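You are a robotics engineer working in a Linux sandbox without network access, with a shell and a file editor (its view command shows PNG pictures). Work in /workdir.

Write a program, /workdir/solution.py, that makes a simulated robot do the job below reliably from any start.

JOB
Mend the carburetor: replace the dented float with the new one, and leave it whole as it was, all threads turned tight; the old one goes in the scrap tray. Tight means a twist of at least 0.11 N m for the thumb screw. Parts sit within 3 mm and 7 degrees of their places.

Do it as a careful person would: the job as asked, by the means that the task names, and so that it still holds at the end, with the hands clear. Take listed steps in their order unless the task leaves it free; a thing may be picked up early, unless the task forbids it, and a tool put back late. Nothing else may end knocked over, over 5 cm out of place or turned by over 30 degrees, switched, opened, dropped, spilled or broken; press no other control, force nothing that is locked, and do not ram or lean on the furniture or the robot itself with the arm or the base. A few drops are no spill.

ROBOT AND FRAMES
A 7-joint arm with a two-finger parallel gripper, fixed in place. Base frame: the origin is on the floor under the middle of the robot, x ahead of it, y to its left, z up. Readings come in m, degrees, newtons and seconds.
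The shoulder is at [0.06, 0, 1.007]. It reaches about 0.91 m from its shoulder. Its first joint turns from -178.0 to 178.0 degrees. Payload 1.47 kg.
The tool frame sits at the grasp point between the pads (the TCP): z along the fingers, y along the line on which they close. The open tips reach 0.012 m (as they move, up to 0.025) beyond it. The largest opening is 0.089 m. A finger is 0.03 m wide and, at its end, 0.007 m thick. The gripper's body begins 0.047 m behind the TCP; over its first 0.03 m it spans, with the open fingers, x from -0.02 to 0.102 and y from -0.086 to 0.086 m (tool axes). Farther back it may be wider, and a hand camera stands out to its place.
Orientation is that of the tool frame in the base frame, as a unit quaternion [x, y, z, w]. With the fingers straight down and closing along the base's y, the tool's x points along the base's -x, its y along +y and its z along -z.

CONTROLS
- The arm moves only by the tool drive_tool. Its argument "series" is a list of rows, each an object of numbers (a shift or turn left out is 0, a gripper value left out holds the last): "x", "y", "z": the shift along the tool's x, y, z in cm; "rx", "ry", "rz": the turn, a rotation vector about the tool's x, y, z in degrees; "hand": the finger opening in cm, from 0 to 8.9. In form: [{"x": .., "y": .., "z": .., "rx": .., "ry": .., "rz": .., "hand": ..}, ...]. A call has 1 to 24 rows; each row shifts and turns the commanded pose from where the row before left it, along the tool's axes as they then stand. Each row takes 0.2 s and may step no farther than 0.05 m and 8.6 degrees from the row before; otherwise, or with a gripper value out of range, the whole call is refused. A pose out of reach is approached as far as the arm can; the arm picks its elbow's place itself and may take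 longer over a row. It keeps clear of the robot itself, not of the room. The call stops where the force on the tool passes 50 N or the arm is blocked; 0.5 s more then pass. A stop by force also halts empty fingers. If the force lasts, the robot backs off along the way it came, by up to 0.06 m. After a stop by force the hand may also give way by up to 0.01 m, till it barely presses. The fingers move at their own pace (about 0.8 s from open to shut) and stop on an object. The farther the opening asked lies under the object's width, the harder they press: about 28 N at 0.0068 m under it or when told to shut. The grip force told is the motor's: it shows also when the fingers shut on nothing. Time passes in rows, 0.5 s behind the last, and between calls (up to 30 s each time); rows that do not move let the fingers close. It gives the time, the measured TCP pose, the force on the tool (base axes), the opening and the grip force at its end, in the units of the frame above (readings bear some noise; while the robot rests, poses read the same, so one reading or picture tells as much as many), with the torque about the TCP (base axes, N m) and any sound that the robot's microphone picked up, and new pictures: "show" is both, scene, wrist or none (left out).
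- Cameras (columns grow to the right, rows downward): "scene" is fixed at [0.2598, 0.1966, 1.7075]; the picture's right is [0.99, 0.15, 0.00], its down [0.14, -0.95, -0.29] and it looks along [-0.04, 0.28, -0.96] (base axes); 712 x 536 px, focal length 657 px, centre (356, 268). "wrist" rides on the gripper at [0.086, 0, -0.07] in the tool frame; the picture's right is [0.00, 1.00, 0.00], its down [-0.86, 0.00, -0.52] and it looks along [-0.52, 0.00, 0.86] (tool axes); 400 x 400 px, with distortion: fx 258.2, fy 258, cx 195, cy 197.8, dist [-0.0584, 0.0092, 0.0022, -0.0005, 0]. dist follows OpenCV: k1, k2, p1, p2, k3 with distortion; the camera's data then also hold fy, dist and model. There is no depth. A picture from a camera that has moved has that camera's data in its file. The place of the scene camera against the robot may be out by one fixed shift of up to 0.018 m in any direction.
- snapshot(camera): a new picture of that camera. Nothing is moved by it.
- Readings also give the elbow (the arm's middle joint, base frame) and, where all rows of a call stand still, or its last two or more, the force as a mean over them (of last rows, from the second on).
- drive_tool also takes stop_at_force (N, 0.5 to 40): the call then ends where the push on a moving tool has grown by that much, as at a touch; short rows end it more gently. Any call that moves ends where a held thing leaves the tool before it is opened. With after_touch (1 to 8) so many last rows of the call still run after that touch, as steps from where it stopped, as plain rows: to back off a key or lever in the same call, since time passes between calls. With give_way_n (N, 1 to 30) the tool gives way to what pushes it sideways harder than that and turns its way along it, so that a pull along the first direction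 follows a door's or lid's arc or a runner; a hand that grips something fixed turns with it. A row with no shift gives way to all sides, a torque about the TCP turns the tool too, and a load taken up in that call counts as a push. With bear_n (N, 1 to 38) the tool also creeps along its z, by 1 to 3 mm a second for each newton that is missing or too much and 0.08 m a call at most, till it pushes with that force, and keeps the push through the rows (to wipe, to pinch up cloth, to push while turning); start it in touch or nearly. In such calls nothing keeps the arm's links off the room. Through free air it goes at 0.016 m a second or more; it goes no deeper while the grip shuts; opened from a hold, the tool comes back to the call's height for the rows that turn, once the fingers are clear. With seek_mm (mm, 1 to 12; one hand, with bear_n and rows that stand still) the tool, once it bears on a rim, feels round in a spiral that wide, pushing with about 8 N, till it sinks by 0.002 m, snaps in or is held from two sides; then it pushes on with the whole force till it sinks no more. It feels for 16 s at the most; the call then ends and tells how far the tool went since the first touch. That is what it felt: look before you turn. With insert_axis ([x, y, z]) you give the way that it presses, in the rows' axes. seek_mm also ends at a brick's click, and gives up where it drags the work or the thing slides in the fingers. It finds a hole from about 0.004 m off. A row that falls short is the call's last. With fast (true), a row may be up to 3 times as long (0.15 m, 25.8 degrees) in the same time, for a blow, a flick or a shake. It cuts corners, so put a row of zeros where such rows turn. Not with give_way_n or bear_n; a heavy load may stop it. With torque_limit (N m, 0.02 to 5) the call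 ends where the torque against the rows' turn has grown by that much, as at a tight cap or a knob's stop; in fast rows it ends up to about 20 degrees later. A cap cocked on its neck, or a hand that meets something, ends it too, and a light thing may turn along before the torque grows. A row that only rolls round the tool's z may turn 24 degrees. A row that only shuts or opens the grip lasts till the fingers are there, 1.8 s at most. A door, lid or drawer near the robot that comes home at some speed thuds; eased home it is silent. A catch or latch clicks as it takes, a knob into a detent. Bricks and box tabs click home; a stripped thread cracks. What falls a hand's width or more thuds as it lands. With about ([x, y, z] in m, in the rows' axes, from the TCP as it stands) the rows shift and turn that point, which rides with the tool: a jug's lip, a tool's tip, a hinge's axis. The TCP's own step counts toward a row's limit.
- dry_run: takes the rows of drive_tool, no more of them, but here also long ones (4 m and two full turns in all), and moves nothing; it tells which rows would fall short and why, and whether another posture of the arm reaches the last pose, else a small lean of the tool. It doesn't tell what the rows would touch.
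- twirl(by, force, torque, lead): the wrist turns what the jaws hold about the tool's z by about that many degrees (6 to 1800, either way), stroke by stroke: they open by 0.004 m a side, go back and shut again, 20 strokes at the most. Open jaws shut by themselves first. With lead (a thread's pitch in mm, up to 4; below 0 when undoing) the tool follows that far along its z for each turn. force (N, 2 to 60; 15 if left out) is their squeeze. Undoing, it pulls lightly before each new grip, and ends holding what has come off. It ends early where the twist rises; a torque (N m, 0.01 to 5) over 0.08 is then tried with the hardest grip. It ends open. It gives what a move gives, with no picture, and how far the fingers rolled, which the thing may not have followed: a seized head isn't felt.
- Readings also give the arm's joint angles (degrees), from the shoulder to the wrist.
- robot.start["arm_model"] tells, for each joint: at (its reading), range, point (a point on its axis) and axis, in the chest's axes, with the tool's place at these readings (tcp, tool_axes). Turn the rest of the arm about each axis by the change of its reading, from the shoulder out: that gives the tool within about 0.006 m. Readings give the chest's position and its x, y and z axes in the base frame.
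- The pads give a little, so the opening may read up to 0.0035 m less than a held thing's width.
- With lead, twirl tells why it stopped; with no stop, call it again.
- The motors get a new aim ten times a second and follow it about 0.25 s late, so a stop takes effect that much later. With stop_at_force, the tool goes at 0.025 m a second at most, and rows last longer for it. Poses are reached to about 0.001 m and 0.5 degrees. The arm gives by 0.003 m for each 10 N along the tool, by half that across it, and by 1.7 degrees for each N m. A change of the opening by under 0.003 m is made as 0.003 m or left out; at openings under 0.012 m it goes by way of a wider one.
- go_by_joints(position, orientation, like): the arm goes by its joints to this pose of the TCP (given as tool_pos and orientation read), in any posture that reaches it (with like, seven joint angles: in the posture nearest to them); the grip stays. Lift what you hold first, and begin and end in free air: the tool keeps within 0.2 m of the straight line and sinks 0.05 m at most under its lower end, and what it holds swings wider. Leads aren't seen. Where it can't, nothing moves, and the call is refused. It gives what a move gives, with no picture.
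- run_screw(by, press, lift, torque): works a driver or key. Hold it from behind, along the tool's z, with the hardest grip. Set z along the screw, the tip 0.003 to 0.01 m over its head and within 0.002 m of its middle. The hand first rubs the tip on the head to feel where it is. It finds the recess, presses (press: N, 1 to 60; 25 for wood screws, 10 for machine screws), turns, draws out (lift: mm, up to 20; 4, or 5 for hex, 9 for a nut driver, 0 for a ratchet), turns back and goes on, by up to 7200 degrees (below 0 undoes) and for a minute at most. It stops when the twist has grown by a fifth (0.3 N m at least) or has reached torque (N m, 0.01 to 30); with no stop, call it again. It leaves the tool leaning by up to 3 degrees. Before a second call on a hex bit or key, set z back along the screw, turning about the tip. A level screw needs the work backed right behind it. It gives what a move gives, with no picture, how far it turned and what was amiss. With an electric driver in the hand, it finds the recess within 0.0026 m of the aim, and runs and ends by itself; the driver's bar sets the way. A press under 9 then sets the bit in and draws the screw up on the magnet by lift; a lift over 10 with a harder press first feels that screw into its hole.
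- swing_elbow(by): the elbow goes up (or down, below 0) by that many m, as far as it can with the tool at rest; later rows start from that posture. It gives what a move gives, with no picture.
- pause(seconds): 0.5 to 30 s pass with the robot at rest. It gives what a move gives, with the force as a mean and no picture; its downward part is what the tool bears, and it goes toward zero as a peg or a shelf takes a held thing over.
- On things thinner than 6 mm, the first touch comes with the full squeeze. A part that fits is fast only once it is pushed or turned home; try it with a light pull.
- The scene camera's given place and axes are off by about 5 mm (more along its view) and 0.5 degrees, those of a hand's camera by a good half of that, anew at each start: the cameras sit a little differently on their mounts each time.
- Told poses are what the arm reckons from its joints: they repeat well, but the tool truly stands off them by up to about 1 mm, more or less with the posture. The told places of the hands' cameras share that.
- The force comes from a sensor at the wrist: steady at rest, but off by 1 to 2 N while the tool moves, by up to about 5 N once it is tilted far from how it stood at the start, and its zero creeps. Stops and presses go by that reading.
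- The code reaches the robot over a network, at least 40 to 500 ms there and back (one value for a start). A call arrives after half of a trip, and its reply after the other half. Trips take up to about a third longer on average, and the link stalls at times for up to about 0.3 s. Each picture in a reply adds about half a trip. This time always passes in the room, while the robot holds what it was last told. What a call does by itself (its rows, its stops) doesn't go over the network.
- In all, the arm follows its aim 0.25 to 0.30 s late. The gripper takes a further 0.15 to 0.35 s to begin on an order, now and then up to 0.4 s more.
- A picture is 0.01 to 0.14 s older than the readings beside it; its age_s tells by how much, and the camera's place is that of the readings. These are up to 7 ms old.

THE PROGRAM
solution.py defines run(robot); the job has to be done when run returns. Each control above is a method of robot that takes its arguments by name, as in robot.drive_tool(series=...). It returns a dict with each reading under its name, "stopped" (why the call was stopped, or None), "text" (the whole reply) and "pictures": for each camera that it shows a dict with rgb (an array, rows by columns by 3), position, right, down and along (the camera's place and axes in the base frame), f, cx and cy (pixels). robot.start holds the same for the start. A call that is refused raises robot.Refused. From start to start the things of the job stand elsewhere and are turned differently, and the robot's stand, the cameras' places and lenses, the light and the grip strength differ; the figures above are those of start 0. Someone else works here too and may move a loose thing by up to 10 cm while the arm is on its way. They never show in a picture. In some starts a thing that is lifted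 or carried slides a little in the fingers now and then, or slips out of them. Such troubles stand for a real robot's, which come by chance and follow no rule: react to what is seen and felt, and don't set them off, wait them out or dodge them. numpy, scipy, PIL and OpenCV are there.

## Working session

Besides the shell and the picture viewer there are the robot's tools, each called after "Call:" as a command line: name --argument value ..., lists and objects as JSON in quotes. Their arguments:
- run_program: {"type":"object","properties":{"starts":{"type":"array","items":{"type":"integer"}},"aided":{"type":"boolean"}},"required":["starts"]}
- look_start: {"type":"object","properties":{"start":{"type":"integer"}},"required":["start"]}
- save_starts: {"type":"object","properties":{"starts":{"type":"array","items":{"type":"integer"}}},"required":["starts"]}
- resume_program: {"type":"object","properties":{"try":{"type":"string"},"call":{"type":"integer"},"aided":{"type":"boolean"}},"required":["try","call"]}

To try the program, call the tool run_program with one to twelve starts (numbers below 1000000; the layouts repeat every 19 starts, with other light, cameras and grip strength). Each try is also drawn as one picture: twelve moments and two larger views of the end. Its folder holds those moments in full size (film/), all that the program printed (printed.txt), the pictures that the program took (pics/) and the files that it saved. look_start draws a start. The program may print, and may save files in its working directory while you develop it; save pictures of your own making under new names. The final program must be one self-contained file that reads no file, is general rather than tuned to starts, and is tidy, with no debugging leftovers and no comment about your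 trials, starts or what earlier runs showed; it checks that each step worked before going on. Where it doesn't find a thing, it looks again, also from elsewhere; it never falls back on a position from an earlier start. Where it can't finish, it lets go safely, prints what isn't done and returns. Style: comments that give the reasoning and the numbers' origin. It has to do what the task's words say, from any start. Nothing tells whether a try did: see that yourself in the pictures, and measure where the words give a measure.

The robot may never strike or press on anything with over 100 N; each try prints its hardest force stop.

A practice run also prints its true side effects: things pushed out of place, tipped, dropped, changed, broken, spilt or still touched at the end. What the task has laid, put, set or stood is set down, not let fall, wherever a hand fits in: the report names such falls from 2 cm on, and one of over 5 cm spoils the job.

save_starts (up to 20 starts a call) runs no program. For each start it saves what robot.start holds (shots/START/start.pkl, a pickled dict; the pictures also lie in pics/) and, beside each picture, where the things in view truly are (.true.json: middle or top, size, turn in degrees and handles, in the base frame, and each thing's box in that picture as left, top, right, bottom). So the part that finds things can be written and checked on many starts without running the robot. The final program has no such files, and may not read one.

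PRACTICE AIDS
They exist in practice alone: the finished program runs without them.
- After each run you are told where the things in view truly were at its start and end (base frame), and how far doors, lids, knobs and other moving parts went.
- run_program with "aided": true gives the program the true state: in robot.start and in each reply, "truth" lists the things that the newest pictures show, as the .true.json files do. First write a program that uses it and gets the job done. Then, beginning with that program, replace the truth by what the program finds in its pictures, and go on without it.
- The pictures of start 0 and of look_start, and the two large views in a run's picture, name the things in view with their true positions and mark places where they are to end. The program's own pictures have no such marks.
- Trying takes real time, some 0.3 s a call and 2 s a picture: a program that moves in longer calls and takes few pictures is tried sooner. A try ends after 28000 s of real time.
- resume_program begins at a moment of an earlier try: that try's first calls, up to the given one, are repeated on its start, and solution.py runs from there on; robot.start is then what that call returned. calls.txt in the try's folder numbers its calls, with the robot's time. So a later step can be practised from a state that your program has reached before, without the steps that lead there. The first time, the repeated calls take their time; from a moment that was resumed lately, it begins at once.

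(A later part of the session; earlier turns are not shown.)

View /workdir/v/all_135.png

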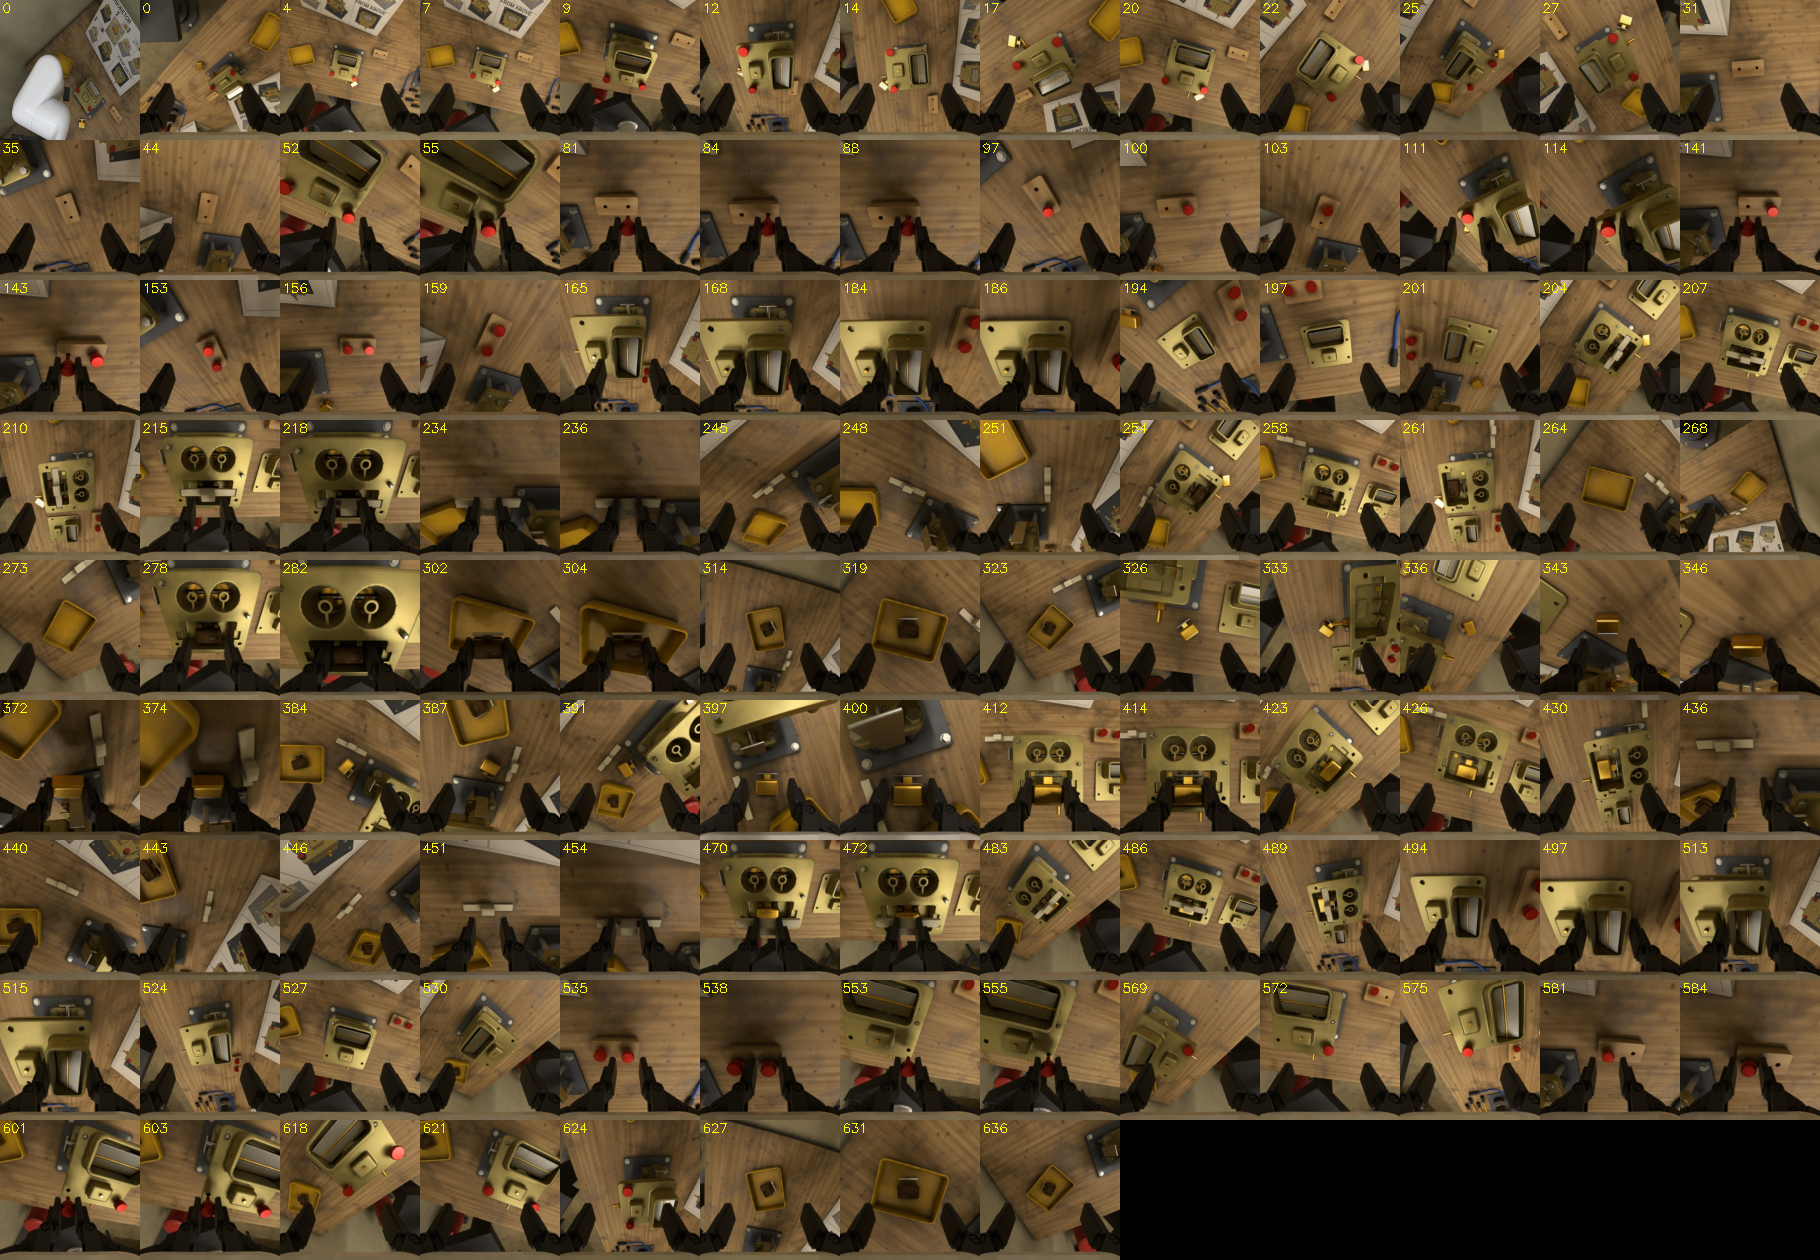

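View /workdir/v/all_138.png

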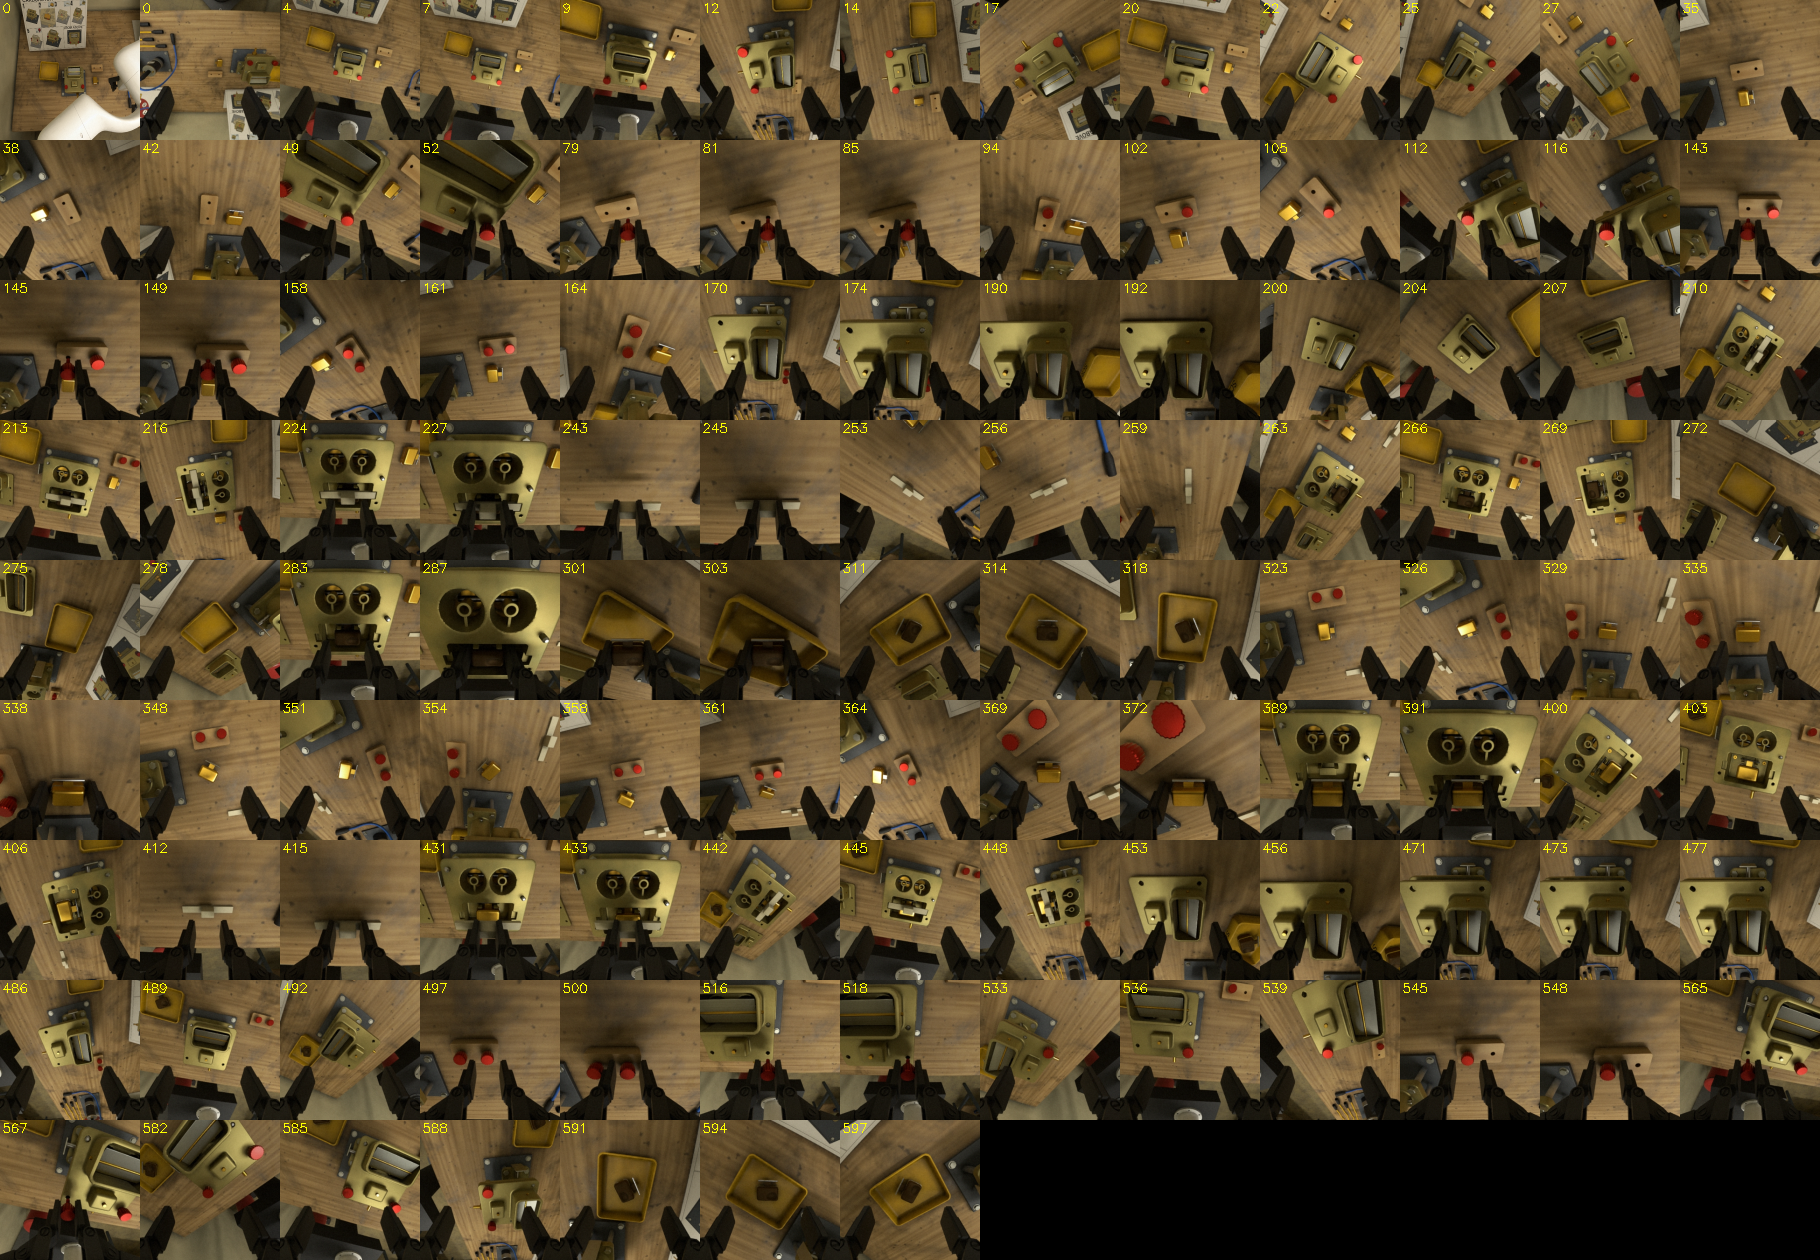

